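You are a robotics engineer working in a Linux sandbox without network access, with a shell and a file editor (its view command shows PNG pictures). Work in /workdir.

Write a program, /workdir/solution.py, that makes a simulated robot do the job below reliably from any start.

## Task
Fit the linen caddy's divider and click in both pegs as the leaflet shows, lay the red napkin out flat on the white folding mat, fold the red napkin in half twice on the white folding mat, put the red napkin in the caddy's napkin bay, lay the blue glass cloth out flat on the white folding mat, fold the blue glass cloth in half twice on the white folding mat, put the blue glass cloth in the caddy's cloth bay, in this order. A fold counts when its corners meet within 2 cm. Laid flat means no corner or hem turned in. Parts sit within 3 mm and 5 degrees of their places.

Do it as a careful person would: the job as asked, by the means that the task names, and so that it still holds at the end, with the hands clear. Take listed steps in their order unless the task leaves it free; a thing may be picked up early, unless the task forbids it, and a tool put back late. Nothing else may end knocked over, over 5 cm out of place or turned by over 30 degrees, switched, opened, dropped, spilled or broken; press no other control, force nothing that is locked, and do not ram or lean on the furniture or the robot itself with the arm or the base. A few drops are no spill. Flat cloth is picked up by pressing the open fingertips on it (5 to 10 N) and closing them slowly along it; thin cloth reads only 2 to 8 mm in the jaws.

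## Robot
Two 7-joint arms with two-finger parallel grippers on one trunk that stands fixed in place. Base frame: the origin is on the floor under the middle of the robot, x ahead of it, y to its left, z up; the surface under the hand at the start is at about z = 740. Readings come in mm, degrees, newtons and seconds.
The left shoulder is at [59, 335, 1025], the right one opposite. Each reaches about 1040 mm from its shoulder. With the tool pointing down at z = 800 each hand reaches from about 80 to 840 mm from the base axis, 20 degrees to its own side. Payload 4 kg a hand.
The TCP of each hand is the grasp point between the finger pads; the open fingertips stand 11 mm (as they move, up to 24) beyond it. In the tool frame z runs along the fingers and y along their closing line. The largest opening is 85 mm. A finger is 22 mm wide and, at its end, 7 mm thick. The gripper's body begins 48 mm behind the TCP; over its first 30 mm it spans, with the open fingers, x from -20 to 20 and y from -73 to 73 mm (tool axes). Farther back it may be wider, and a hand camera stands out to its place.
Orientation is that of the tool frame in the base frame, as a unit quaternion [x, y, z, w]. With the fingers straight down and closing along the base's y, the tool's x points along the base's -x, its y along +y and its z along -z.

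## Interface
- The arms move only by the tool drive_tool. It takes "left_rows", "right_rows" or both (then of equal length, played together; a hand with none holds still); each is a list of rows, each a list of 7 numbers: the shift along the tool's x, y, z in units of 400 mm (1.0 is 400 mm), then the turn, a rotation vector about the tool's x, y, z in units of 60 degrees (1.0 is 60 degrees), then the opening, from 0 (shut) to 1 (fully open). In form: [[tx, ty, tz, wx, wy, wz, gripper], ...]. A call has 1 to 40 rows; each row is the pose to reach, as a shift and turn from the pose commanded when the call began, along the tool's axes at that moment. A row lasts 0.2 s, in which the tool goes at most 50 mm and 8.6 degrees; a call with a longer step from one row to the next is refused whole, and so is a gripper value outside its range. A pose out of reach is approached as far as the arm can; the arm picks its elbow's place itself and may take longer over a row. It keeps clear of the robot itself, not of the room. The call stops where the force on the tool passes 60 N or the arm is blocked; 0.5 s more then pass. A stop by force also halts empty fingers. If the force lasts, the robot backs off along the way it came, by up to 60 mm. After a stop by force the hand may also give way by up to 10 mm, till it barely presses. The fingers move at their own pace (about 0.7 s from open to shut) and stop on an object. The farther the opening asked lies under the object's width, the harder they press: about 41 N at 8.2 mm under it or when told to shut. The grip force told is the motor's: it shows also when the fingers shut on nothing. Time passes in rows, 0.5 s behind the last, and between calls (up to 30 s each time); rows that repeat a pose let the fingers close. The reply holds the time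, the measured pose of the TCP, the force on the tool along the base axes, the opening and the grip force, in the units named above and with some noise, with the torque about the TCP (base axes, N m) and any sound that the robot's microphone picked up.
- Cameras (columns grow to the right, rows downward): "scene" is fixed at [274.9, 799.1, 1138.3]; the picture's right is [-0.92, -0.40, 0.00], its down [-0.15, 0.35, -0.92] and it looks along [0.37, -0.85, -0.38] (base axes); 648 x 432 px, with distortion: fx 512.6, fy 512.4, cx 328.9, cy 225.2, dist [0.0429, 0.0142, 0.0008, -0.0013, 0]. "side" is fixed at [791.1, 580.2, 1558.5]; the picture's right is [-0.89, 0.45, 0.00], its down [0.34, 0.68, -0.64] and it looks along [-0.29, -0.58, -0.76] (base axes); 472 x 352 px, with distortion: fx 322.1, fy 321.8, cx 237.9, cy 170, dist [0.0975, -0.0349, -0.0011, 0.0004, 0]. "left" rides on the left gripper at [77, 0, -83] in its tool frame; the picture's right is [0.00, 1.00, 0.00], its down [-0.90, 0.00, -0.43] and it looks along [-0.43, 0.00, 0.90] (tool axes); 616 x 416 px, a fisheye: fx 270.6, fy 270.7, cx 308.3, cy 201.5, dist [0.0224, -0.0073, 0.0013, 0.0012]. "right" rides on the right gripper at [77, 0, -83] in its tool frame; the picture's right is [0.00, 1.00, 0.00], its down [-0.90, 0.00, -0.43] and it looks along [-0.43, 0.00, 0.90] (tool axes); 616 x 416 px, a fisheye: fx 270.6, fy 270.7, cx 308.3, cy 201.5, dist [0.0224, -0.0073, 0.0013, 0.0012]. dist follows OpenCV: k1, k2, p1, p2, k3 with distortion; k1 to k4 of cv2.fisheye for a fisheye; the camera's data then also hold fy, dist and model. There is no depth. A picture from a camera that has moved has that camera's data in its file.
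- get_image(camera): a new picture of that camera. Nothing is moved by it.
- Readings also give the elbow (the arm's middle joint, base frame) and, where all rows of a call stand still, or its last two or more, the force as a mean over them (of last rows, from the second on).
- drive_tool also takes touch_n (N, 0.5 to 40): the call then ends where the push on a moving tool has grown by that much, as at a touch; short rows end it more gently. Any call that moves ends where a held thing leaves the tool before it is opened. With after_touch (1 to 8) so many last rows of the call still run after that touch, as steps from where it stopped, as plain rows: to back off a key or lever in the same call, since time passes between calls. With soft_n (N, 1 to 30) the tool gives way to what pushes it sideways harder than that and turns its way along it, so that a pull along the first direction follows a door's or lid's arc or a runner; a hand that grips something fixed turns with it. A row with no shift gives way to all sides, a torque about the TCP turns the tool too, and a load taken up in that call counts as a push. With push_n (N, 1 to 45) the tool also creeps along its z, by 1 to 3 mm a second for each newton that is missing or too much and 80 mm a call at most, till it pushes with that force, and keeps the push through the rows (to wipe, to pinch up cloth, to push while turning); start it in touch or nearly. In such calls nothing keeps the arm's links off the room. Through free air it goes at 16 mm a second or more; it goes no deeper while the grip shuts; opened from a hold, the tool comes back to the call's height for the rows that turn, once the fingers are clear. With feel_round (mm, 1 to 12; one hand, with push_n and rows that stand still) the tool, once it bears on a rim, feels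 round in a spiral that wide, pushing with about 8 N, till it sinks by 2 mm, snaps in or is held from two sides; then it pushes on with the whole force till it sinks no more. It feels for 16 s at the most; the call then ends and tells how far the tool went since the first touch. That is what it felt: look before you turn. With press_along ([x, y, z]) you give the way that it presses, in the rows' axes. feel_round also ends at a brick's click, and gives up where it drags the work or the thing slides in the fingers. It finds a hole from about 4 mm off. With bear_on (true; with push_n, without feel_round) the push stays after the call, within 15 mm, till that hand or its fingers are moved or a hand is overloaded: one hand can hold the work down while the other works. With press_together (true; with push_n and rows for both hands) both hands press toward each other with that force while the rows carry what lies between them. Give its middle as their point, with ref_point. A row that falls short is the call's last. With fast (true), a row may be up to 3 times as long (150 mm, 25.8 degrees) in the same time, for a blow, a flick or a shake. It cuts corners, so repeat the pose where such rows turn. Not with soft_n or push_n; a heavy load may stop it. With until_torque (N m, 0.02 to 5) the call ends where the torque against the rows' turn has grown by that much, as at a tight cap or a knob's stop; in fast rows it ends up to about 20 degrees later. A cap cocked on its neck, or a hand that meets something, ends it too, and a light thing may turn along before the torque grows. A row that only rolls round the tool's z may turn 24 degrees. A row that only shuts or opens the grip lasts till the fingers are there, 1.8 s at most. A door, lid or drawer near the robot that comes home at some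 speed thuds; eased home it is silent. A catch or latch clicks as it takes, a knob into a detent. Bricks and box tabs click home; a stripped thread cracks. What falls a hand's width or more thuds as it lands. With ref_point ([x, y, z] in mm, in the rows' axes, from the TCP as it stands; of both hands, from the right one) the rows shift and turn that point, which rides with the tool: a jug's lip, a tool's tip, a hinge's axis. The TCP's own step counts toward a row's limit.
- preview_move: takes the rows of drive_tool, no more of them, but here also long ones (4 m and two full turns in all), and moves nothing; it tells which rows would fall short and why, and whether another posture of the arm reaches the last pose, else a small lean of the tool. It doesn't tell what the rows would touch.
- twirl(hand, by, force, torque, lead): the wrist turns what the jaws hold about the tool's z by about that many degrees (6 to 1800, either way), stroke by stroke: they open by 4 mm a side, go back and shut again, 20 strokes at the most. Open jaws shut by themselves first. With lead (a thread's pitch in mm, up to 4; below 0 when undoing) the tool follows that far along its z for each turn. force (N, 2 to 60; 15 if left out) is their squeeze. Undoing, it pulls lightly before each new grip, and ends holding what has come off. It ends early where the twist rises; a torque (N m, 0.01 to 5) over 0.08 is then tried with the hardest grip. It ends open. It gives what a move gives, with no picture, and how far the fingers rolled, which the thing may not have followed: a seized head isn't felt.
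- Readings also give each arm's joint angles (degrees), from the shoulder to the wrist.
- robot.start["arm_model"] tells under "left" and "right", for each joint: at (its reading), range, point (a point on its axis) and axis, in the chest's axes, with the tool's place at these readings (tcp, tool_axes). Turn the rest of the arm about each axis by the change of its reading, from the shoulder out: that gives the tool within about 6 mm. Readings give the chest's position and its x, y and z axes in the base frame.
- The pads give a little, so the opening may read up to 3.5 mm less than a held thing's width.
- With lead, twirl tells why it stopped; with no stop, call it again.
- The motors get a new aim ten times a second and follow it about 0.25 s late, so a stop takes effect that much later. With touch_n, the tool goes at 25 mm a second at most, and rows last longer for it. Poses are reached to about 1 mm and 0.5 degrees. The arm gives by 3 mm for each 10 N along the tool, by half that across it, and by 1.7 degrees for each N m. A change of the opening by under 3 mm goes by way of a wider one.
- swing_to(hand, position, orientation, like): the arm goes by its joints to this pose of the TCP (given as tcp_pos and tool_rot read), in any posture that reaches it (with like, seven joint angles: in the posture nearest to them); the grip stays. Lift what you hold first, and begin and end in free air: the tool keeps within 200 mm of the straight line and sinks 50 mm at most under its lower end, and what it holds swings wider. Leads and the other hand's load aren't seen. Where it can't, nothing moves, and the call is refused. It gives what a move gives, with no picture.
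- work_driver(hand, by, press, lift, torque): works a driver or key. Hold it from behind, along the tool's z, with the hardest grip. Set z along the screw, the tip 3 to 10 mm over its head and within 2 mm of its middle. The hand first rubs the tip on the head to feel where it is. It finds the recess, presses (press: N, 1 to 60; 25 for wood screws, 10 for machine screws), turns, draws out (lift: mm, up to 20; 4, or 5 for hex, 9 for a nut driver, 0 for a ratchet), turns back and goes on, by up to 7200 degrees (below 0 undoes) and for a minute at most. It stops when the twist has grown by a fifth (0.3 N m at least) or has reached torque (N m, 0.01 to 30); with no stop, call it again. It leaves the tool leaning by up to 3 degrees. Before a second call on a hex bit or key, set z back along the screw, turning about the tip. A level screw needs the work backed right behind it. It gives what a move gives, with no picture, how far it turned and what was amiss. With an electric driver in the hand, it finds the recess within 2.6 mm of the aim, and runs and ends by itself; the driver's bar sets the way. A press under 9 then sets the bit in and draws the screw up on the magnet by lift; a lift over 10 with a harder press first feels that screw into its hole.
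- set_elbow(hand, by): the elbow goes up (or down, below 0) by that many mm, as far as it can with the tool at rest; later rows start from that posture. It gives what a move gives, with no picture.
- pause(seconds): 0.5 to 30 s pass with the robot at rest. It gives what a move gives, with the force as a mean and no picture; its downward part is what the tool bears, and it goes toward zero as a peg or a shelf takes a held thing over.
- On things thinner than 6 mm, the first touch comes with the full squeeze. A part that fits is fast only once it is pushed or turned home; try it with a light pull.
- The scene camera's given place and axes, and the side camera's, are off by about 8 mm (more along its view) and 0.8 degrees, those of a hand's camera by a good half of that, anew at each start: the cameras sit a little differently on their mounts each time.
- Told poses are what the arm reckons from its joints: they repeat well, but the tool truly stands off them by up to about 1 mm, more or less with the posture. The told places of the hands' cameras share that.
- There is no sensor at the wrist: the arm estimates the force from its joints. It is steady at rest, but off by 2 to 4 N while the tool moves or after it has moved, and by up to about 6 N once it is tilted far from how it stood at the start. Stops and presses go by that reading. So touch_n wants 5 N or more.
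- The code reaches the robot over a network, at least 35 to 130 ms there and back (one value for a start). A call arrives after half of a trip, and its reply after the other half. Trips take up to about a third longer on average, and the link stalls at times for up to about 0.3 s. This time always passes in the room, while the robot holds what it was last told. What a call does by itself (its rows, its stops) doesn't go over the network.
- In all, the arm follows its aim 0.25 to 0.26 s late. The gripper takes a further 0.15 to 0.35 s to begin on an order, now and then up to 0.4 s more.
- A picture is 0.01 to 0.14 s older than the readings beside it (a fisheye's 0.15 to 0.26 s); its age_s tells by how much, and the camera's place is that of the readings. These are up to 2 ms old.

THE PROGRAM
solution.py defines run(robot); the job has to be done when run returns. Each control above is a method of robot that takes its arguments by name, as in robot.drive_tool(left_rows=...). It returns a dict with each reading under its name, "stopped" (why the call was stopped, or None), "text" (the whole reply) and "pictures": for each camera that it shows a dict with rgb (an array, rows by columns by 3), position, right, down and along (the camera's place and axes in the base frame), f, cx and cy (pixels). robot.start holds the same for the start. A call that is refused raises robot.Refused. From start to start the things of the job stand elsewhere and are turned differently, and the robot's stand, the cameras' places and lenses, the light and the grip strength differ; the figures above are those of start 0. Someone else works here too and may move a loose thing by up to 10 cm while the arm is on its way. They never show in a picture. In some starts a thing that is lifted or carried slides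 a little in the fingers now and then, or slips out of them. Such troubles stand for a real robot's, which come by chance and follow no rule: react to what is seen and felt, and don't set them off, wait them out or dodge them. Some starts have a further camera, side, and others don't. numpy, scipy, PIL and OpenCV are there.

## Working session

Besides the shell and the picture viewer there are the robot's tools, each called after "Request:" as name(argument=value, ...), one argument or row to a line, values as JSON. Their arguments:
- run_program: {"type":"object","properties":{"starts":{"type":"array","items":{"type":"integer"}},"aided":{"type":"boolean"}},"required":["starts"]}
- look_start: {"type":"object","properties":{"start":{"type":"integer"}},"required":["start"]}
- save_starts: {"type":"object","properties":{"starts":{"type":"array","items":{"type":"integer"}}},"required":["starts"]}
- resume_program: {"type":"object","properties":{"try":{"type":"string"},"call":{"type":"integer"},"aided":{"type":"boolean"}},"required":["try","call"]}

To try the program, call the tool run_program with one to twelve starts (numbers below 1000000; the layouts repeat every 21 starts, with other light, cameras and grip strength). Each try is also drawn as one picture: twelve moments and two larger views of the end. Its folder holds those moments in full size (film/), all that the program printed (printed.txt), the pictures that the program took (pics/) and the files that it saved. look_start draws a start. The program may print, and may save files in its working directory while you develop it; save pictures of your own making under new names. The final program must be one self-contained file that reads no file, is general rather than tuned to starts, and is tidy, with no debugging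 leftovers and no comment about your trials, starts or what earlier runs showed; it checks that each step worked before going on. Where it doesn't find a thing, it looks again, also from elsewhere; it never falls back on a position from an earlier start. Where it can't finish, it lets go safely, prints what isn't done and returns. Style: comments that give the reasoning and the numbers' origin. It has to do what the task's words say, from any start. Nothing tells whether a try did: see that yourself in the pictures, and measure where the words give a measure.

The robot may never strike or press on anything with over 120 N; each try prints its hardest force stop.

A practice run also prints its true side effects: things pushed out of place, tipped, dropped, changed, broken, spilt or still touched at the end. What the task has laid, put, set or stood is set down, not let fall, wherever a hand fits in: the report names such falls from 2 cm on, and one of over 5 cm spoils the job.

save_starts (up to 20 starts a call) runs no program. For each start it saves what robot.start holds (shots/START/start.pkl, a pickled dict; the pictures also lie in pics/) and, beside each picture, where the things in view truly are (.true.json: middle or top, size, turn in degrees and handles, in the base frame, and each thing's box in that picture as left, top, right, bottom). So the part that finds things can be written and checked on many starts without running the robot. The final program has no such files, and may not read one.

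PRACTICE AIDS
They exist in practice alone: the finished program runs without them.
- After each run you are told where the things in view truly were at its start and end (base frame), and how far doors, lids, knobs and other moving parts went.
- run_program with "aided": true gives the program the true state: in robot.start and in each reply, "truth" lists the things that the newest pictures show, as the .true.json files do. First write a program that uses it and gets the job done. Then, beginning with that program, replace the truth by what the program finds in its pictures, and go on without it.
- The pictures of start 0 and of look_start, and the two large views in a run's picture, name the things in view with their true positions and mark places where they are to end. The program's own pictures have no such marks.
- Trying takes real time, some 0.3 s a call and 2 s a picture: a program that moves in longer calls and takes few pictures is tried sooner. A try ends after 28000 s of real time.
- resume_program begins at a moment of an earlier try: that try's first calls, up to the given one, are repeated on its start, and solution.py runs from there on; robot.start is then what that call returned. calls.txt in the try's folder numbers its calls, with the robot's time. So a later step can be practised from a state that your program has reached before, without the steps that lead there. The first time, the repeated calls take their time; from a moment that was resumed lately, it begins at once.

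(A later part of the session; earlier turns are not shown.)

Request:
run_program(
  starts=[3801,3825,3851,3865,3899,3925,3931,3955,3979,4003,4027,4037],
  aided=true,
)

```text
start 3801: the program ran to its end; ended at 438 s after 186 calls; force stops 0; side effects: none; picture: runs/080_start3801/film.png
truly, at the start (base frame, mm): caddy divider middle [737.0, -29.0, 779.0], turned -86.0 degrees; red marker peg middle [802.0, -79.0, 754.0], turned -17.0 degrees; blue marker peg middle [627.0, -157.0, 756.0], turned 151.0 degrees; red napkin middle [448.0, -328.0, 759.0], its own corners [[470.0, -340.0, 741.0], [373.0, -248.0, 741.0], [367.0, -292.0, 741.0], [442.0, -376.0, 741.0]], 25% lying open; white folding mat top [498.0, -35.0, 742.0], turned 90.0 degrees; caddy's napkin bay top [439.0, 253.0, 744.0], turned 90.0 degrees; blue glass cloth middle [591.0, -462.0, 762.0], its own corners [[521.0, -461.0, 743.0], [561.0, -524.0, 741.0], [643.0, -514.0, 741.0], [577.0, -440.0, 741.0]], 23% lying open; caddy's cloth bay top [635.0, 253.0, 744.0], turned 90.0 degrees; linen caddy middle [537.0, 266.0, 760.0], turned 0.0 degrees; parts holder middle [720.0, -30.0, 754.0], turned -86.0 degrees
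truly, at the end (base frame, mm): caddy divider middle [737.0, -29.0, 779.0], turned -86.0 degrees; red marker peg middle [802.0, -79.0, 754.0], turned -17.0 degrees; blue marker peg middle [416.0, -737.0, 750.0], turned 174.0 degrees; red napkin middle [449.0, -328.0, 759.0], its own corners [[470.0, -340.0, 741.0], [380.0, -242.0, 741.0], [367.0, -292.0, 741.0], [442.0, -376.0, 741.0]], 26% lying open; white folding mat top [498.0, -35.0, 742.0], turned 90.0 degrees; caddy's napkin bay top [440.0, 253.0, 744.0], turned 90.0 degrees; blue glass cloth middle [633.0, 235.0, 755.0], its own corners [[707.0, 159.0, 753.0], [682.0, 175.0, 745.0], [653.0, 178.0, 745.0], [687.0, 158.0, 760.0]], 26% lying open; caddy's cloth bay top [636.0, 252.0, 744.0], turned 90.0 degrees; linen caddy middle [538.0, 265.0, 760.0], turned 0.0 degrees; test strip case middle [564.0, 545.0, 748.0], turned 5.0 degrees; descaler carton middle [439.0, 540.0, 749.0], turned -4.0 degrees; parts holder middle [720.0, -30.0, 754.0], turned -86.0 degrees
truly, parts that move: brown mailer right inner wall turns from 90 (shut) to 0 (open) degrees: 0 at the start, 0 to 0 on the way, 0 at the end; brown mailer right wall top turns from 90 (shut) to 0 (open) degrees: 0 at the start, 0 to 0 on the way, 0 at the end; brown mailer right outer wall turns from 90 (shut) to 0 (open) degrees: -0 at the start, -0 to -0 on the way, -0 at the end; brown mailer right back ear turns from 90 (shut) to 0 (open) degrees: 0 at the start, 0 to 0 on the way, 0 at the end; brown mailer right front ear turns from 90 (shut) to 0 (open) degrees: -0 at the start, -0 to -0 on the way, -0 at the end

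start 3825: the program ran to its end; ended at 520 s after 237 calls; force stops 0; side effects: none; picture: runs/080_start3825/film.png
truly, at the start (base frame, mm): caddy divider middle [685.0, -76.0, 779.0], turned -94.0 degrees; red marker peg middle [747.0, -62.0, 754.0], turned 161.0 degrees; blue marker peg middle [669.0, 115.0, 754.0], turned 66.0 degrees; red napkin middle [398.0, -328.0, 759.0], its own corners [[420.0, -340.0, 741.0], [323.0, -248.0, 741.0], [317.0, -292.0, 741.0], [392.0, -376.0, 741.0]], 25% lying open; white folding mat top [448.0, -35.0, 742.0], turned 90.0 degrees; caddy's napkin bay top [389.0, 253.0, 744.0], turned 90.0 degrees; blue glass cloth middle [541.0, -462.0, 762.0], its own corners [[471.0, -461.0, 743.0], [511.0, -524.0, 741.0], [593.0, -514.0, 741.0], [527.0, -440.0, 741.0]], 23% lying open; caddy's cloth bay top [585.0, 253.0, 744.0], turned 90.0 degrees; linen caddy middle [487.0, 266.0, 760.0], turned 0.0 degrees; parts holder middle [668.0, -74.0, 754.0], turned -94.0 degrees
truly, at the end (base frame, mm): caddy divider middle [685.0, -76.0, 779.0], turned -94.0 degrees; red marker peg middle [747.0, -62.0, 754.0], turned 161.0 degrees; blue marker peg middle [669.0, 115.0, 754.0], turned 66.0 degrees; red napkin middle [397.0, 270.0, 751.0], its own corners [[493.0, 226.0, 751.0], [467.0, 210.0, 746.0], [475.0, 231.0, 746.0], [475.0, 223.0, 744.0]], 24% lying open; white folding mat top [448.0, -35.0, 742.0], turned 90.0 degrees; caddy's napkin bay top [389.0, 253.0, 744.0], turned 90.0 degrees; blue glass cloth middle [541.0, -462.0, 762.0], its own corners [[471.0, -461.0, 743.0], [511.0, -524.0, 741.0], [593.0, -514.0, 741.0], [527.0, -440.0, 741.0]], 23% lying open; caddy's cloth bay top [585.0,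 253.0, 744.0], turned 90.0 degrees; linen caddy middle [487.0, 266.0, 760.0], turned 0.0 degrees; descaler carton middle [389.0, 540.0, 749.0], turned -4.0 degrees; test strip case middle [514.0, 545.0, 748.0], turned 5.0 degrees
truly, parts that move: brown mailer right inner wall turns from 90 (shut) to 0 (open) degrees: 0 at the start, 0 to 0 on the way, 0 at the end; brown mailer right wall top turns from 90 (shut) to 0 (open) degrees: 0 at the start, 0 to 0 on the way, 0 at the end; brown mailer right outer wall turns from 90 (shut) to 0 (open) degrees: -0 at the start, -0 to -0 on the way, -0 at the end; brown mailer right back ear turns from 90 (shut) to 0 (open) degrees: 0 at the start, 0 to 0 on the way, 0 at the end; brown mailer right lid wing turns from 90 (shut) to 0 (open) degrees: 0 at the start, 0 to 0 on the way, 0 at the end; brown mailer right front ear turns from 90 (shut) to 0 (open) degrees: -0 at the start, -0 to -0 on the way, -0 at the end

start 3851: the program ran to its end; ended at 461 s after 206 calls; force stops 0; side effects: none; picture: runs/080_start3851/film.png
truly, at the start (base frame, mm): caddy divider middle [718.0, -97.0, 779.0], turned -89.0 degrees; red marker peg middle [721.0, -231.0, 754.0], turned 170.0 degrees; blue marker peg middle [798.0, -93.0, 754.0], turned -102.0 degrees; red napkin middle [448.0, -378.0, 759.0], its own corners [[470.0, -390.0, 741.0], [372.0, -298.0, 741.0], [367.0, -342.0, 741.0], [442.0, -427.0, 741.0]], 25% lying open; white folding mat top [497.0, -85.0, 742.0], turned 90.0 degrees; caddy's napkin bay top [439.0, 203.0, 744.0], turned 90.0 degrees; blue glass cloth middle [591.0, -512.0, 762.0], its own corners [[521.0, -511.0, 743.0], [560.0, -574.0, 741.0], [642.0, -564.0,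 741.0], [577.0, -490.0, 741.0]], 23% lying open; caddy's cloth bay top [635.0, 203.0, 744.0], turned 90.0 degrees; linen caddy middle [537.0, 215.0, 760.0], turned 0.0 degrees; parts holder middle [701.0, -97.0, 754.0], turned -89.0 degrees
truly, at the end (base frame, mm): caddy divider middle [718.0, -97.0, 779.0], turned -89.0 degrees; red marker peg middle [721.0, -231.0, 754.0], turned 170.0 degrees; blue marker peg middle [798.0, -93.0, 754.0], turned -102.0 degrees; red napkin middle [448.0, -378.0, 759.0], its own corners [[470.0, -390.0, 741.0], [372.0, -298.0, 741.0], [367.0, -342.0, 741.0], [442.0, -427.0, 741.0]], 25% lying open; white folding mat top [497.0, -85.0, 742.0], turned 90.0 degrees; caddy's napkin bay top [439.0, 203.0, 744.0], turned 90.0 degrees; blue glass cloth middle [639.0, 210.0, 751.0], its own corners [[556.0, 141.0, 754.0], [562.0, 152.0, 745.0], [588.0, 144.0, 746.0], [565.0, 174.0, 756.0]], 25% lying open; caddy's cloth bay top [635.0, 203.0, 744.0], turned 90.0 degrees; linen caddy middle [537.0, 215.0, 760.0], turned 0.0 degrees; test strip case middle [564.0, 495.0, 748.0], turned 5.0 degrees; descaler carton middle [439.0, 490.0, 749.0], turned -4.0 degrees
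truly, parts that move: brown mailer right inner wall turns from 90 (shut) to 0 (open) degrees: 0 at the start, 0 to 0 on the way, 0 at the end; brown mailer right wall top turns from 90 (shut) to 0 (open) degrees: 0 at the start, 0 to 0 on the way, 0 at the end; brown mailer right outer wall turns from 90 (shut) to 0 (open) degrees: -0 at the start, -0 to -0 on the way, -0 at the end; brown mailer right back ear turns from 90 (shut) to 0 (open) degrees: 0 at the start, 0 to 0 on the way, 0 at the end; brown mailer right lid wing turns from 90 (shut) to 0 (open) degrees: 0 at the start, 0 to 0 on the way, 0 at the end; brown mailer right front ear turns from 90 (shut) to 0 (open) degrees: -0 at the start, -0 to -0 on the way, -0 at the end

start 3865: the program ran to its end; ended at 632 s after 274 calls; force stops 0; side effects: none; picture: runs/080_start3865/film.png
truly, at the start (base frame, mm): caddy divider middle [625.0, -135.0, 779.0], turned -90.0 degrees; red marker peg middle [500.0, -258.0, 756.0], turned -87.0 degrees; blue marker peg middle [430.0, -168.0, 756.0], turned 79.0 degrees; red napkin middle [348.0, -428.0, 759.0], its own corners [[370.0, -440.0, 741.0], [273.0, -348.0, 741.0], [267.0, -392.0, 741.0], [342.0, -476.0, 741.0]], 25% lying open; white folding mat top [398.0, -135.0, 742.0], turned 90.0 degrees; caddy's napkin bay top [339.0, 153.0, 744.0], turned 90.0 degrees; blue glass cloth middle [491.0, -562.0, 762.0], its own corners [[421.0, -561.0, 743.0], [461.0, -624.0, 741.0], [543.0, -614.0, 741.0], [477.0, -540.0, 741.0]], 23% lying open; caddy's cloth bay top [535.0, 153.0, 744.0], turned 90.0 degrees; linen caddy middle [437.0, 166.0, 760.0], turned 0.0 degrees
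truly, at the end (base frame, mm): caddy divider middle [625.0, -135.0, 779.0], turned -90.0 degrees; red marker peg middle [315.0, -663.0, 754.0], turned 82.0 degrees; blue marker peg middle [318.0, -717.0, 754.0], turned 83.0 degrees; red napkin middle [346.0, 140.0, 750.0], its own corners [[255.0, 210.0, 747.0], [276.0, 205.0, 745.0], [284.0, 204.0, 745.0], [285.0, 195.0, 755.0]], 25% lying open; white folding mat top [398.0, -135.0, 742.0], turned 90.0 degrees; caddy's napkin bay top [339.0, 153.0, 744.0], turned 90.0 degrees; blue glass cloth middle [491.0, -562.0, 762.0], its own corners [[421.0, -561.0, 743.0], [461.0, -624.0, 741.0], [543.0, -614.0, 741.0], [477.0, -540.0, 741.0]], 23% lying open; caddy's cloth bay top [535.0, 153.0, 744.0], turned 90.0 degrees; linen caddy middle [437.0, 166.0, 760.0], turned 0.0 degrees; descaler carton middle [339.0, 440.0, 749.0], turned -4.0 degrees; test strip case middle [464.0, 445.0, 748.0], turned 5.0 degrees
truly, parts that move: brown mailer right inner wall turns from 90 (shut) to 0 (open) degrees: 0 at the start, 0 to 0 on the way, 0 at the end; brown mailer right back ear turns from 90 (shut) to 0 (open) degrees: 0 at the start, 0 to 0 on the way, 0 at the end; brown mailer right wall top turns from 90 (shut) to 0 (open) degrees: 0 at the start, 0 to 0 on the way, 0 at the end; brown mailer right lid wing turns from 90 (shut) to 0 (open) degrees: 0 at the start, 0 to 0 on the way, 0 at the end; brown mailer right outer wall turns from 90 (shut) to 0 (open) degrees: -0 at the start, -0 to -0 on the way, -0 at the end; brown mailer right front ear turns from 90 (shut) to 0 (open) degrees: -0 at the start, -0 to -0 on the way, -0 at the end; brown mailer back wall turns from 90 (shut) to 0 (open) degrees: -0 at the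 start, -0 to -0 on the way, -0 at the end; brown mailer lid turns from 90 (shut) to 0 (open) degrees: -0 at the start, -0 to -0 on the way, -0 at the end

start 3899: the program ran to its end; ended at 554 s after 247 calls; force stops 0; side effects: none; picture: runs/080_start3899/film.png
truly, at the start (base frame, mm): caddy divider middle [784.0, 15.0, 779.0], turned -98.0 degrees; red marker peg middle [648.0, -79.0, 756.0], turned -107.0 degrees; blue marker peg middle [809.0, -179.0, 754.0], turned 153.0 degrees; red napkin middle [498.0, -328.0, 759.0], its own corners [[520.0, -340.0, 741.0], [423.0, -248.0, 741.0], [417.0, -292.0, 741.0], [492.0, -376.0, 741.0]], 25% lying open; white folding mat top [548.0, -35.0, 742.0], turned 90.0 degrees; caddy's napkin bay top [489.0, 253.0, 744.0], turned 90.0 degrees; blue glass cloth middle [641.0, -462.0, 762.0], its own corners [[571.0, -461.0, 743.0], [611.0, -524.0, 741.0], [693.0, -514.0, 741.0], [627.0, -440.0, 741.0]], 23% lying open; caddy's cloth bay top [685.0, 253.0, 744.0], turned 90.0 degrees; descaler carton middle [489.0, 540.0, 749.0], turned -4.0 degrees; brown mailer right inner wall middle [512.0, 652.0, 741.0], turned to 0.0 degrees (shut 90.0, open 0.0); brown mailer right wall top middle [512.0, 689.0, 741.0], turned to 0.0 degrees (shut 90.0, open 0.0); test strip case middle [614.0, 545.0, 748.0], turned 5.0 degrees; brown mailer right outer wall middle [512.0, 727.0, 741.0], turned to -0.0 degrees (shut 90.0, open 0.0); brown mailer right front ear middle [425.0, 741.0, 741.0], turned to -0.0 degrees (shut 90.0, open 0.0); brown mailer right back ear middle [599.0, 741.0, 741.0], turned to 0.0 degrees (shut 90.0, open 0.0); brown mailer front wall middle [423.0, 860.0, 741.0], turned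 to 0.0 degrees (shut 90.0, open 0.0)
truly, at the end (base frame, mm): caddy divider middle [784.0, 15.0, 779.0], turned -98.0 degrees; red marker peg middle [461.0, -739.0, 750.0], turned -134.0 degrees; blue marker peg middle [809.0, -179.0, 754.0], turned 153.0 degrees; red napkin middle [498.0, -328.0, 759.0], its own corners [[520.0, -340.0, 741.0], [422.0, -248.0, 741.0], [417.0, -292.0, 741.0], [492.0, -376.0, 741.0]], 26% lying open; white folding mat top [548.0, -35.0, 742.0], turned 90.0 degrees; caddy's napkin bay top [489.0, 253.0, 744.0], turned 90.0 degrees; blue glass cloth middle [671.0, 248.0, 750.0], its own corners [[731.0, 160.0, 753.0], [715.0, 169.0, 745.0], [723.0, 168.0, 745.0], [740.0, 177.0, 759.0]], 26% lying open; caddy's cloth bay top [685.0, 253.0, 744.0], turned 90.0 degrees; linen caddy middle [587.0, 266.0, 760.0], turned 0.0 degrees; parts holder middle [767.0, 17.0, 754.0], turned -98.0 degrees; test strip case middle [614.0, 545.0, 748.0], turned 5.0 degrees; descaler carton middle [489.0, 540.0, 749.0], turned -4.0 degrees
truly, parts that move: brown mailer right inner wall turns from 90 (shut) to 0 (open) degrees: 0 at the start, 0 to 0 on the way, 0 at the end; brown mailer right wall top turns from 90 (shut) to 0 (open) degrees: 0 at the start, 0 to 0 on the way, 0 at the end; brown mailer right outer wall turns from 90 (shut) to 0 (open) degrees: -0 at the start, -0 to -0 on the way, -0 at the end; brown mailer right front ear turns from 90 (shut) to 0 (open) degrees: -0 at the start, -0 to -0 on the way, -0 at the end; brown mailer right back ear turns from 90 (shut) to 0 (open) degrees: 0 at the start, 0 to 0 on the way, 0 at the end; brown mailer front wall turns from 90 (shut) to 0 (open) degrees: 0 at the start, 0 to 0 on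 the way, 0 at the end

start 3925: the program ran to its end; ended at 353 s after 177 calls; force stops 0; side effects: none; picture: runs/080_start3925/film.png
truly, at the start (base frame, mm): caddy divider middle [675.0, -85.0, 779.0], turned -90.0 degrees; red marker peg middle [739.0, 128.0, 754.0], turned 74.0 degrees; blue marker peg middle [525.0, -118.0, 756.0], turned -27.0 degrees; red napkin middle [398.0, -378.0, 759.0], its own corners [[420.0, -390.0, 741.0], [323.0, -298.0, 741.0], [317.0, -342.0, 741.0], [392.0, -426.0, 741.0]], 25% lying open; white folding mat top [448.0, -85.0, 742.0], turned 90.0 degrees; caddy's napkin bay top [389.0, 203.0, 744.0], turned 90.0 degrees; blue glass cloth middle [541.0, -512.0, 762.0], its own corners [[471.0, -511.0, 743.0], [511.0, -574.0, 741.0], [593.0, -564.0, 741.0], [527.0, -490.0, 741.0]], 23% lying open; caddy's cloth bay top [585.0, 203.0, 744.0], turned 90.0 degrees; parts holder middle [658.0, -85.0, 754.0], turned -90.0 degrees; linen caddy middle [487.0, 216.0, 760.0], turned 0.0 degrees; leaflet middle [878.0, -129.0, 873.0], turned -82.0 degrees
truly, at the end (base frame, mm): caddy divider middle [675.0, -85.0, 779.0], turned -90.0 degrees; red marker peg middle [739.0, 128.0, 754.0], turned 74.0 degrees; blue marker peg middle [328.0, -869.0, 754.0], turned -3.0 degrees; red napkin middle [501.0, -66.0, 749.0], its own corners [[590.0, -258.0, 746.0], [329.0, -140.0, 747.0], [442.0, 76.0, 745.0], [566.0, 16.0, 742.0]], 70% lying open; white folding mat top [448.0, -85.0, 742.0], turned 90.0 degrees; caddy's napkin bay top [389.0, 203.0, 744.0], turned 90.0 degrees; blue glass cloth middle [541.0, -512.0, 762.0], its own corners [[471.0, -511.0, 743.0], [511.0, -574.0, 741.0], [593.0, -564.0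, 741.0], [527.0, -490.0, 741.0]], 23% lying open; caddy's cloth bay top [585.0, 203.0, 744.0], turned 90.0 degrees; test strip case middle [514.0, 495.0, 748.0], turned 5.0 degrees; descaler carton middle [389.0, 490.0, 749.0], turned -4.0 degrees; brown mailer right inner wall middle [412.0, 602.0, 741.0], turned to 0.0 degrees (shut 90.0, open 0.0); linen caddy middle [487.0, 216.0, 760.0], turned 0.0 degrees
truly, parts that move: brown mailer right inner wall turns from 90 (shut) to 0 (open) degrees: 0 at the start, 0 to 0 on the way, 0 at the end; brown mailer right wall top turns from 90 (shut) to 0 (open) degrees: 0 at the start, 0 to 0 on the way, 0 at the end; brown mailer right outer wall turns from 90 (shut) to 0 (open) degrees: -0 at the start, -0 to -0 on the way, -0 at the end; brown mailer right back ear turns from 90 (shut) to 0 (open) degrees: 0 at the start, 0 to 0 on the way, 0 at the end; brown mailer right lid wing turns from 90 (shut) to 0 (open) degrees: 0 at the start, 0 to 0 on the way, 0 at the end; brown mailer right front ear turns from 90 (shut) to 0 (open) degrees: -0 at the start, -0 to -0 on the way, -0 at the end; brown mailer back wall turns from 90 (shut) to 0 (open) degrees: -0 at the start, -0 to -0 on the way, -0 at the end

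start 3931: the program ran to its end; ended at 512 s after 205 calls; force stops 0; side effects: none; picture: runs/080_start3931/film.png
truly, at the start (base frame, mm): caddy divider middle [725.0, -135.0, 779.0], turned -90.0 degrees; red marker peg middle [612.0, -267.0, 756.0], turned 0.0 degrees; blue marker peg middle [779.0, 4.0, 754.0], turned -92.0 degrees; red napkin middle [448.0, -428.0, 759.0], its own corners [[470.0, -440.0, 741.0], [373.0, -348.0, 741.0], [367.0, -392.0, 741.0], [442.0, -476.0, 741.0]], 25% lying open; white folding mat top [498.0, -135.0, 742.0], turned 90.0 degrees; caddy's napkin bay top [439.0, 153.0, 744.0], turned 90.0 degrees; blue glass cloth middle [591.0, -562.0, 762.0], its own corners [[521.0, -561.0, 743.0], [561.0, -624.0, 741.0], [643.0, -614.0, 741.0], [577.0, -540.0, 741.0]], 23% lying open; caddy's cloth bay top [635.0, 153.0, 744.0], turned 90.0 degrees; linen caddy middle [537.0, 166.0, 760.0], turned 0.0 degrees; parts holder middle [708.0, -135.0, 754.0], turned -90.0 degrees
truly, at the end (base frame, mm): caddy divider middle [725.0, -135.0, 779.0], turned -90.0 degrees; red marker peg middle [417.0, -720.0, 754.0], turned -1.0 degrees; blue marker peg middle [779.0, 4.0, 754.0], turned -92.0 degrees; red napkin middle [448.0, -428.0, 759.0], its own corners [[470.0, -440.0, 741.0], [372.0, -348.0, 741.0], [367.0, -392.0, 741.0], [442.0, -476.0, 741.0]], 26% lying open; white folding mat top [498.0, -135.0, 742.0], turned 90.0 degrees; caddy's napkin bay top [439.0, 153.0, 744.0], turned 90.0 degrees; blue glass cloth middle [590.0, -137.0, 745.0], its own corners [[655.0, -297.0, 748.0], [651.0, -284.0, 743.0], [651.0, 10.0, 751.0], [661.0, 7.0, 759.0]], 51% lying open; caddy's cloth bay top [635.0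, 153.0, 744.0], turned 90.0 degrees; descaler carton middle [439.0, 440.0, 749.0], turned -4.0 degrees; linen caddy middle [537.0, 166.0, 760.0], turned 0.0 degrees
truly, parts that move: brown mailer right inner wall turns from 90 (shut) to 0 (open) degrees: 0 at the start, 0 to 0 on the way, 0 at the end; brown mailer right wall top turns from 90 (shut) to 0 (open) degrees: 0 at the start, 0 to 0 on the way, 0 at the end; brown mailer right outer wall turns from 90 (shut) to 0 (open) degrees: -0 at the start, -0 to -0 on the way, -0 at the end; brown mailer right back ear turns from 90 (shut) to 0 (open) degrees: 0 at the start, 0 to 0 on the way, 0 at the end; brown mailer right front ear turns from 90 (shut) to 0 (open) degrees: -0 at the start, -0 to -0 on the way, -0 at the end; brown mailer right lid wing turns from 90 (shut) to 0 (open) degrees: 0 at the start, 0 to 0 on the way, 0 at the end; brown mailer back wall turns from 90 (shut) to 0 (open) degrees: -0 at the start, -0 to -0 on the way, -0 at the end; brown mailer lid turns from 90 (shut) to 0 (open) degrees: -0 at the start, -0 to -0 on the way, -0 at the end

start 3955: the program ran to its end; ended at 489 s after 226 calls; force stops 0; side effects: none; picture: runs/080_start3955/film.png
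truly, at the start (base frame, mm): caddy divider middle [675.0, -35.0, 779.0], turned -90.0 degrees; red marker peg middle [725.0, -60.0, 754.0], turned -167.0 degrees; blue marker peg middle [642.0, -238.0, 754.0], turned -154.0 degrees; red napkin middle [398.0, -328.0, 759.0], its own corners [[420.0, -340.0, 741.0], [323.0, -248.0, 741.0], [317.0, -292.0, 741.0], [392.0, -376.0, 741.0]], 25% lying open; white folding mat top [448.0, -35.0, 742.0], turned 90.0 degrees; caddy's napkin bay top [389.0, 253.0, 744.0], turned 90.0 degrees; blue glass cloth middle [541.0, -462.0, 762.0], its own corners [[471.0, -461.0, 743.0], [511.0, -524.0, 741.0], [593.0, -514.0, 741.0], [527.0, -440.0, 741.0]], 23% lying open; caddy's cloth bay top [585.0, 253.0, 744.0], turned 90.0 degrees; linen caddy middle [487.0, 266.0, 760.0], turned 0.0 degrees; parts holder middle [658.0, -35.0, 754.0], turned -90.0 degrees
truly, at the end (base frame, mm): caddy divider middle [675.0, -35.0, 779.0], turned -90.0 degrees; red marker peg middle [725.0, -60.0, 754.0], turned -167.0 degrees; blue marker peg middle [379.0, -778.0, 754.0], turned 163.0 degrees; red napkin middle [396.0, 231.0, 751.0], its own corners [[336.0, 311.0, 747.0], [474.0, 200.0, 754.0], [297.0, 288.0, 760.0], [296.0, 276.0, 764.0]], 28% lying open; white folding mat top [448.0, -35.0, 742.0], turned 90.0 degrees; caddy's napkin bay top [389.0, 253.0, 744.0], turned 90.0 degrees; blue glass cloth middle [541.0, -462.0, 762.0], its own corners [[471.0, -461.0, 743.0], [511.0, -524.0, 741.0], [593.0, -514.0, 741.0], [527.0, -440.0, 741.0]], 23% lying open; caddy's cloth bay top [585.0, 253.0, 744.0], turned 90.0 degrees; linen caddy middle [487.0, 266.0, 760.0], turned 0.0 degrees; descaler carton middle [389.0, 540.0, 749.0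], turned -4.0 degrees; test strip case middle [514.0, 545.0, 748.0], turned 5.0 degrees
truly, parts that move: brown mailer right inner wall turns from 90 (shut) to 0 (open) degrees: 0 at the start, 0 to 0 on the way, 0 at the end; brown mailer right wall top turns from 90 (shut) to 0 (open) degrees: 0 at the start, 0 to 0 on the way, 0 at the end; brown mailer right outer wall turns from 90 (shut) to 0 (open) degrees: -0 at the start, -0 to -0 on the way, -0 at the end; brown mailer right back ear turns from 90 (shut) to 0 (open) degrees: 0 at the start, 0 to 0 on the way, 0 at the end; brown mailer right lid wing turns from 90 (shut) to 0 (open) degrees: 0 at the start, 0 to 0 on the way, 0 at the end; brown mailer right front ear turns from 90 (shut) to 0 (open) degrees: -0 at the start, -0 to -0 on the way, -0 at the end; brown mailer back wall turns from 90 (shut) to 0 (open) degrees: -0 at the start, -0 to -0 on the way, -0 at the end; brown mailer front wall turns from 90 (shut) to 0 (open) degrees: 0 at the start, 0 to 0 on the way, 0 at the end

start 3979: the program ran to its end; ended at 473 s after 202 calls; force stops 0; side effects: none; picture: runs/080_start3979/film.png
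truly, at the start (base frame, mm): caddy divider middle [820.0, -143.0, 779.0], turned -88.0 degrees; red marker peg middle [867.0, -1.0, 754.0], turned -16.0 degrees; blue marker peg middle [627.0, -164.0, 756.0], turned 10.0 degrees; red napkin middle [548.0, -378.0, 759.0], its own corners [[570.0, -390.0, 741.0], [472.0, -298.0, 741.0], [467.0, -342.0, 741.0], [542.0, -427.0, 741.0]], 25% lying open; white folding mat top [597.0, -85.0, 742.0], turned 90.0 degrees; caddy's napkin bay top [539.0, 203.0, 744.0], turned 90.0 degrees; blue glass cloth middle [691.0, -512.0, 762.0], its own corners [[621.0, -511.0, 743.0], [660.0, -574.0, 741.0], [742.0, -564.0, 741.0], [677.0, -490.0, 741.0]], 23% lying open; caddy's cloth bay top [735.0, 203.0, 744.0], turned 90.0 degrees; linen caddy middle [637.0, 215.0, 760.0], turned 0.0 degrees
truly, at the end (base frame, mm): caddy divider middle [820.0, -143.0, 779.0], turned -88.0 degrees; red marker peg middle [867.0, -1.0, 754.0], turned -16.0 degrees; blue marker peg middle [528.0, -776.0, 754.0], turned 18.0 degrees; red napkin middle [548.0, -378.0, 759.0], its own corners [[570.0, -390.0, 741.0], [472.0, -299.0, 741.0], [467.0, -342.0, 741.0], [542.0, -427.0, 741.0]], 26% lying open; white folding mat top [597.0, -85.0, 742.0], turned 90.0 degrees; caddy's napkin bay top [540.0, 203.0, 744.0], turned 90.0 degrees; blue glass cloth middle [701.0, 197.0, 751.0], its own corners [[757.0, 120.0, 757.0], [744.0, 109.0, 753.0], [743.0, 109.0, 762.0], [752.0, 123.0, 754.0]], 25% lying open; caddy's cloth bay top [736.0, 203.0, 744.0], turned 90.0 degrees; descaler carton middle [539.0, 490.0, 749.0], turned -4.0 degrees; brown mailer right inner wall middle [562.0, 602.0, 741.0], turned to 0.0 degrees (shut 90.0, open 0.0);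 brown mailer right wall top middle [562.0, 639.0, 741.0], turned to 0.0 degrees (shut 90.0, open 0.0); brown mailer right front ear middle [475.0, 691.0, 741.0], turned to -0.0 degrees (shut 90.0, open 0.0); brown mailer right outer wall middle [562.0, 677.0, 741.0], turned to -0.0 degrees (shut 90.0, open 0.0); test strip case middle [664.0, 495.0, 748.0], turned 5.0 degrees; brown mailer right back ear middle [649.0, 691.0, 741.0], turned to 0.0 degrees (shut 90.0, open 0.0); brown mailer front wall middle [474.0, 810.0, 741.0], turned to 0.0 degrees (shut 90.0, open 0.0)
truly, parts that move: brown mailer right inner wall turns from 90 (shut) to 0 (open) degrees: 0 at the start, 0 to 0 on the way, 0 at the end; brown mailer right wall top turns from 90 (shut) to 0 (open) degrees: 0 at the start, 0 to 0 on the way, 0 at the end; brown mailer right front ear turns from 90 (shut) to 0 (open) degrees: -0 at the start, -0 to -0 on the way, -0 at the end; brown mailer right outer wall turns from 90 (shut) to 0 (open) degrees: -0 at the start, -0 to -0 on the way, -0 at the end; brown mailer right back ear turns from 90 (shut) to 0 (open) degrees: 0 at the start, 0 to 0 on the way, 0 at the end; brown mailer front wall turns from 90 (shut) to 0 (open) degrees: 0 at the start, 0 to 0 on the way, 0 at the end; brown mailer right lid wing turns from 90 (shut) to 0 (open) degrees: 0 at the start, 0 to 0 on the way, 0 at the end

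start 4003: the program ran to its end; ended at 580 s after 245 calls; force stops 0; side effects: none; picture: runs/080_start4003/film.png
truly, at the start (base frame, mm): caddy divider middle [687.0, -114.0, 779.0], turned -94.0 degrees; red marker peg middle [701.0, -278.0, 754.0], turned -161.0 degrees; blue marker peg middle [740.0, -220.0, 754.0], turned 172.0 degrees; red napkin middle [398.0, -428.0, 759.0], its own corners [[420.0, -440.0, 741.0], [322.0, -348.0, 741.0], [317.0, -392.0, 741.0], [392.0, -477.0, 741.0]], 25% lying open; white folding mat top [447.0, -135.0, 742.0], turned 90.0 degrees; caddy's napkin bay top [389.0, 153.0, 744.0], turned 90.0 degrees; blue glass cloth middle [541.0, -562.0, 762.0], its own corners [[471.0, -561.0, 743.0], [510.0, -624.0, 741.0], [592.0, -614.0, 741.0], [527.0, -540.0, 741.0]], 23% lying open; caddy's cloth bay top [585.0, 153.0, 744.0], turned 90.0 degrees; linen caddy middle [487.0, 165.0, 760.0], turned 0.0 degrees; parts holder middle [670.0, -113.0, 754.0], turned -94.0 degrees
truly, at the end (base frame, mm): caddy divider middle [687.0, -114.0, 779.0], turned -94.0 degrees; red marker peg middle [701.0, -278.0, 754.0], turned -161.0 degrees; blue marker peg middle [740.0, -220.0, 754.0], turned 172.0 degrees; red napkin middle [395.0, 200.0, 762.0], its own corners [[364.0, 96.0, 745.0], [415.0, 106.0, 745.0], [397.0, 126.0, 745.0], [415.0, 123.0, 754.0]], 26% lying open; white folding mat top [447.0, -135.0, 742.0], turned 90.0 degrees; caddy's napkin bay top [390.0, 153.0, 744.0], turned 90.0 degrees; blue glass cloth middle [541.0, -562.0, 762.0], its own corners [[471.0, -561.0, 743.0], [510.0, -624.0, 741.0], [592.0, -614.0, 741.0], [527.0, -540.0, 741.0]], 23% lying open; caddy's cloth bay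 top [586.0, 153.0, 744.0], turned 90.0 degrees; brown mailer right inner wall middle [412.0, 552.0, 741.0], turned to 0.0 degrees (shut 90.0, open 0.0); test strip case middle [514.0, 445.0, 748.0], turned 5.0 degrees; brown mailer right wall top middle [412.0, 589.0, 741.0], turned to 0.0 degrees (shut 90.0, open 0.0); descaler carton middle [389.0, 440.0, 749.0], turned -4.0 degrees; brown mailer right outer wall middle [412.0, 627.0, 741.0], turned to -0.0 degrees (shut 90.0, open 0.0); brown mailer right back ear middle [499.0, 641.0, 741.0], turned to 0.0 degrees (shut 90.0, open 0.0); brown mailer right front ear middle [325.0, 641.0, 741.0], turned to -0.0 degrees (shut 90.0, open 0.0); brown mailer back wall middle [501.0, 760.0, 741.0], turned to -0.0 degrees (shut 90.0, open 0.0)
truly, parts that move: brown mailer right inner wall turns from 90 (shut) to 0 (open) degrees: 0 at the start, 0 to 0 on the way, 0 at the end; brown mailer right wall top turns from 90 (shut) to 0 (open) degrees: 0 at the start, 0 to 0 on the way, 0 at the end; brown mailer right outer wall turns from 90 (shut) to 0 (open) degrees: -0 at the start, -0 to -0 on the way, -0 at the end; brown mailer right back ear turns from 90 (shut) to 0 (open) degrees: 0 at the start, 0 to 0 on the way, 0 at the end; brown mailer right lid wing turns from 90 (shut) to 0 (open) degrees: 0 at the start, 0 to 0 on the way, 0 at the end; brown mailer right front ear turns from 90 (shut) to 0 (open) degrees: -0 at the start, -0 to -0 on the way, -0 at the end; brown mailer front wall turns from 90 (shut) to 0 (open) degrees: 0 at the start, 0 to 0 on the way, 0 at the end; brown mailer left outer wall turns from 90 (shut) to 0 (open) degrees: -0 at the start, -0 to -0 on the way, -0 at the end

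start 4027: the program ran to its end; ended at 587 s after 266 calls; force stops 0; side effects: none; picture: runs/080_start4027/film.png
truly, at the start (base frame, mm): caddy divider middle [674.0, 15.0, 779.0], turned -90.0 degrees; red marker peg middle [752.0, -23.0, 754.0], turned -85.0 degrees; blue marker peg middle [514.0, -17.0, 756.0], turned -7.0 degrees; red napkin middle [398.0, -278.0, 759.0], its own corners [[420.0, -290.0, 741.0], [323.0, -198.0, 741.0], [317.0, -242.0, 741.0], [392.0, -326.0, 741.0]], 25% lying open; white folding mat top [447.0, 15.0, 742.0], turned 90.0 degrees; caddy's napkin bay top [389.0, 303.0, 744.0], turned 90.0 degrees; blue glass cloth middle [541.0, -412.0, 762.0], its own corners [[471.0, -411.0, 743.0], [511.0, -474.0, 741.0], [593.0, -464.0, 741.0], [527.0, -390.0, 741.0]], 23% lying open; caddy's cloth bay top [585.0, 303.0, 744.0], turned 90.0 degrees; linen caddy middle [487.0, 316.0, 760.0], turned 0.0 degrees; parts holder middle [657.0, 15.0, 754.0], turned -90.0 degrees; leaflet middle [922.0, 166.0, 873.0], turned -87.0 degrees
truly, at the end (base frame, mm): caddy divider middle [674.0, 15.0, 779.0], turned -90.0 degrees; red marker peg middle [752.0, -23.0, 754.0], turned -85.0 degrees; blue marker peg middle [371.0, -723.0, 754.0], turned -6.0 degrees; red napkin middle [398.0, -278.0, 759.0], its own corners [[420.0, -290.0, 741.0], [323.0, -198.0, 741.0], [317.0, -242.0, 741.0], [392.0, -326.0, 741.0]], 25% lying open; white folding mat top [447.0, 15.0, 742.0], turned 90.0 degrees; caddy's napkin bay top [389.0, 303.0, 744.0], turned 90.0 degrees; blue glass cloth middle [592.0, 307.0, 751.0], its own corners [[675.0, 258.0, 759.0], [672.0, 263.0, 749.0], [589.0, 236.0, 745.0], [654.0, 243.0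, 750.0]], 26% lying open; caddy's cloth bay top [585.0, 303.0, 744.0], turned 90.0 degrees; linen caddy middle [487.0, 316.0, 760.0], turned 0.0 degrees; test strip case middle [514.0, 595.0, 748.0], turned 5.0 degrees; parts holder middle [657.0, 15.0, 754.0], turned -90.0 degrees; descaler carton middle [389.0, 590.0, 749.0], turned -4.0 degrees
truly, parts that move: brown mailer right inner wall turns from 90 (shut) to 0 (open) degrees: 0 at the start, 0 to 0 on the way, 0 at the end; brown mailer right wall top turns from 90 (shut) to 0 (open) degrees: 0 at the start, 0 to 0 on the way, 0 at the end; brown mailer right outer wall turns from 90 (shut) to 0 (open) degrees: -0 at the start, -0 to -0 on the way, -0 at the end; brown mailer right back ear turns from 90 (shut) to 0 (open) degrees: 0 at the start, 0 to 0 on the way, 0 at the end; brown mailer right lid wing turns from 90 (shut) to 0 (open) degrees: 0 at the start, 0 to 0 on the way, 0 at the end; brown mailer right front ear turns from 90 (shut) to 0 (open) degrees: -0 at the start, -0 to -0 on the way, -0 at the end; brown mailer back wall turns from 90 (shut) to 0 (open) degrees: -0 at the start, -0 to -0 on the way, -0 at the end

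start 4037: the program ran to its end; ended at 502 s after 205 calls; force stops 0; side effects: table napkin is still touched; picture: runs/080_start4037/film.png
truly, at the start (base frame, mm): caddy divider middle [771.0, -146.0, 779.0], turned -90.0 degrees; red marker peg middle [860.0, -223.0, 754.0], turned 11.0 degrees; blue marker peg middle [665.0, -257.0, 756.0], turned -58.0 degrees; red napkin middle [498.0, -478.0, 759.0], its own corners [[520.0, -490.0, 741.0], [422.0, -398.0, 741.0], [417.0, -442.0, 741.0], [492.0, -527.0, 741.0]], 25% lying open; white folding mat top [547.0, -185.0, 742.0], turned 90.0 degrees; caddy's napkin bay top [489.0, 103.0, 744.0], turned 90.0 degrees; blue glass cloth middle [641.0, -612.0, 762.0], its own corners [[571.0, -611.0, 743.0], [610.0, -674.0, 741.0], [692.0, -664.0, 741.0], [627.0, -590.0, 741.0]], 23% lying open; caddy's cloth bay top [685.0, 103.0, 744.0], turned 90.0 degrees; linen caddy middle [587.0, 115.0, 760.0], turned 0.0 degrees
truly, at the end (base frame, mm): caddy divider middle [773.0, -146.0, 779.0], turned -91.0 degrees; red marker peg middle [860.0, -223.0, 754.0], turned 11.0 degrees; blue marker peg middle [464.0, -808.0, 750.0], turned -20.0 degrees; red napkin middle [487.0, 418.0, 790.0], its own corners [[531.0, 370.0, 741.0], [453.0, 552.0, 939.0], [443.0, 351.0, 741.0], [545.0, 279.0, 740.0]], 34% lying open; white folding mat top [547.0, -185.0, 742.0], turned 90.0 degrees; caddy's napkin bay top [489.0, 103.0, 744.0], turned 90.0 degrees; blue glass cloth middle [641.0, -612.0, 762.0], its own corners [[571.0, -611.0, 743.0], [610.0, -674.0, 741.0], [692.0, -664.0, 741.0], [627.0, -590.0, 741.0]], 23% lying open; caddy's cloth bay top [685.0, 103.0, 744.0], turned 90.0 degrees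; brown mailer right inner wall middle [512.0, 502.0, 741.0], turned to 0.0 degrees (shut 90.0, open 0.0); brown mailer right outer wall middle [512.0, 577.0, 741.0], turned to -0.0 degrees (shut 90.0, open 0.0); brown mailer right front ear middle [425.0, 591.0, 741.0], turned to -0.0 degrees (shut 90.0, open 0.0); descaler carton middle [489.0, 390.0, 749.0], turned -4.0 degrees; brown mailer right back ear middle [599.0, 591.0, 741.0], turned to 0.0 degrees (shut 90.0, open 0.0); brown mailer middle [512.0, 710.0, 741.0], turned -90.0 degrees; brown mailer front wall middle [424.0, 710.0, 741.0], turned to 0.0 degrees (shut 90.0, open 0.0); test strip case middle [614.0, 395.0, 748.0], turned 5.0 degrees
truly, parts that move: brown mailer right inner wall turns from 90 (shut) to 0 (open) degrees: 0 at the start, 0 to 0 on the way, 0 at the end; brown mailer right wall top turns from 90 (shut) to 0 (open) degrees: 0 at the start, 0 to 0 on the way, 0 at the end; brown mailer right outer wall turns from 90 (shut) to 0 (open) degrees: -0 at the start, -0 to -0 on the way, -0 at the end; brown mailer right front ear turns from 90 (shut) to 0 (open) degrees: -0 at the start, -0 to -0 on the way, -0 at the end; brown mailer right back ear turns from 90 (shut) to 0 (open) degrees: 0 at the start, 0 to 0 on the way, 0 at the end; brown mailer front wall turns from 90 (shut) to 0 (open) degrees: 0 at the start, 0 to 0 on the way, 0 at the end; brown mailer right lid wing turns from 90 (shut) to 0 (open) degrees: 0 at the start, 0 to 0 on the way, 0 at the end
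```

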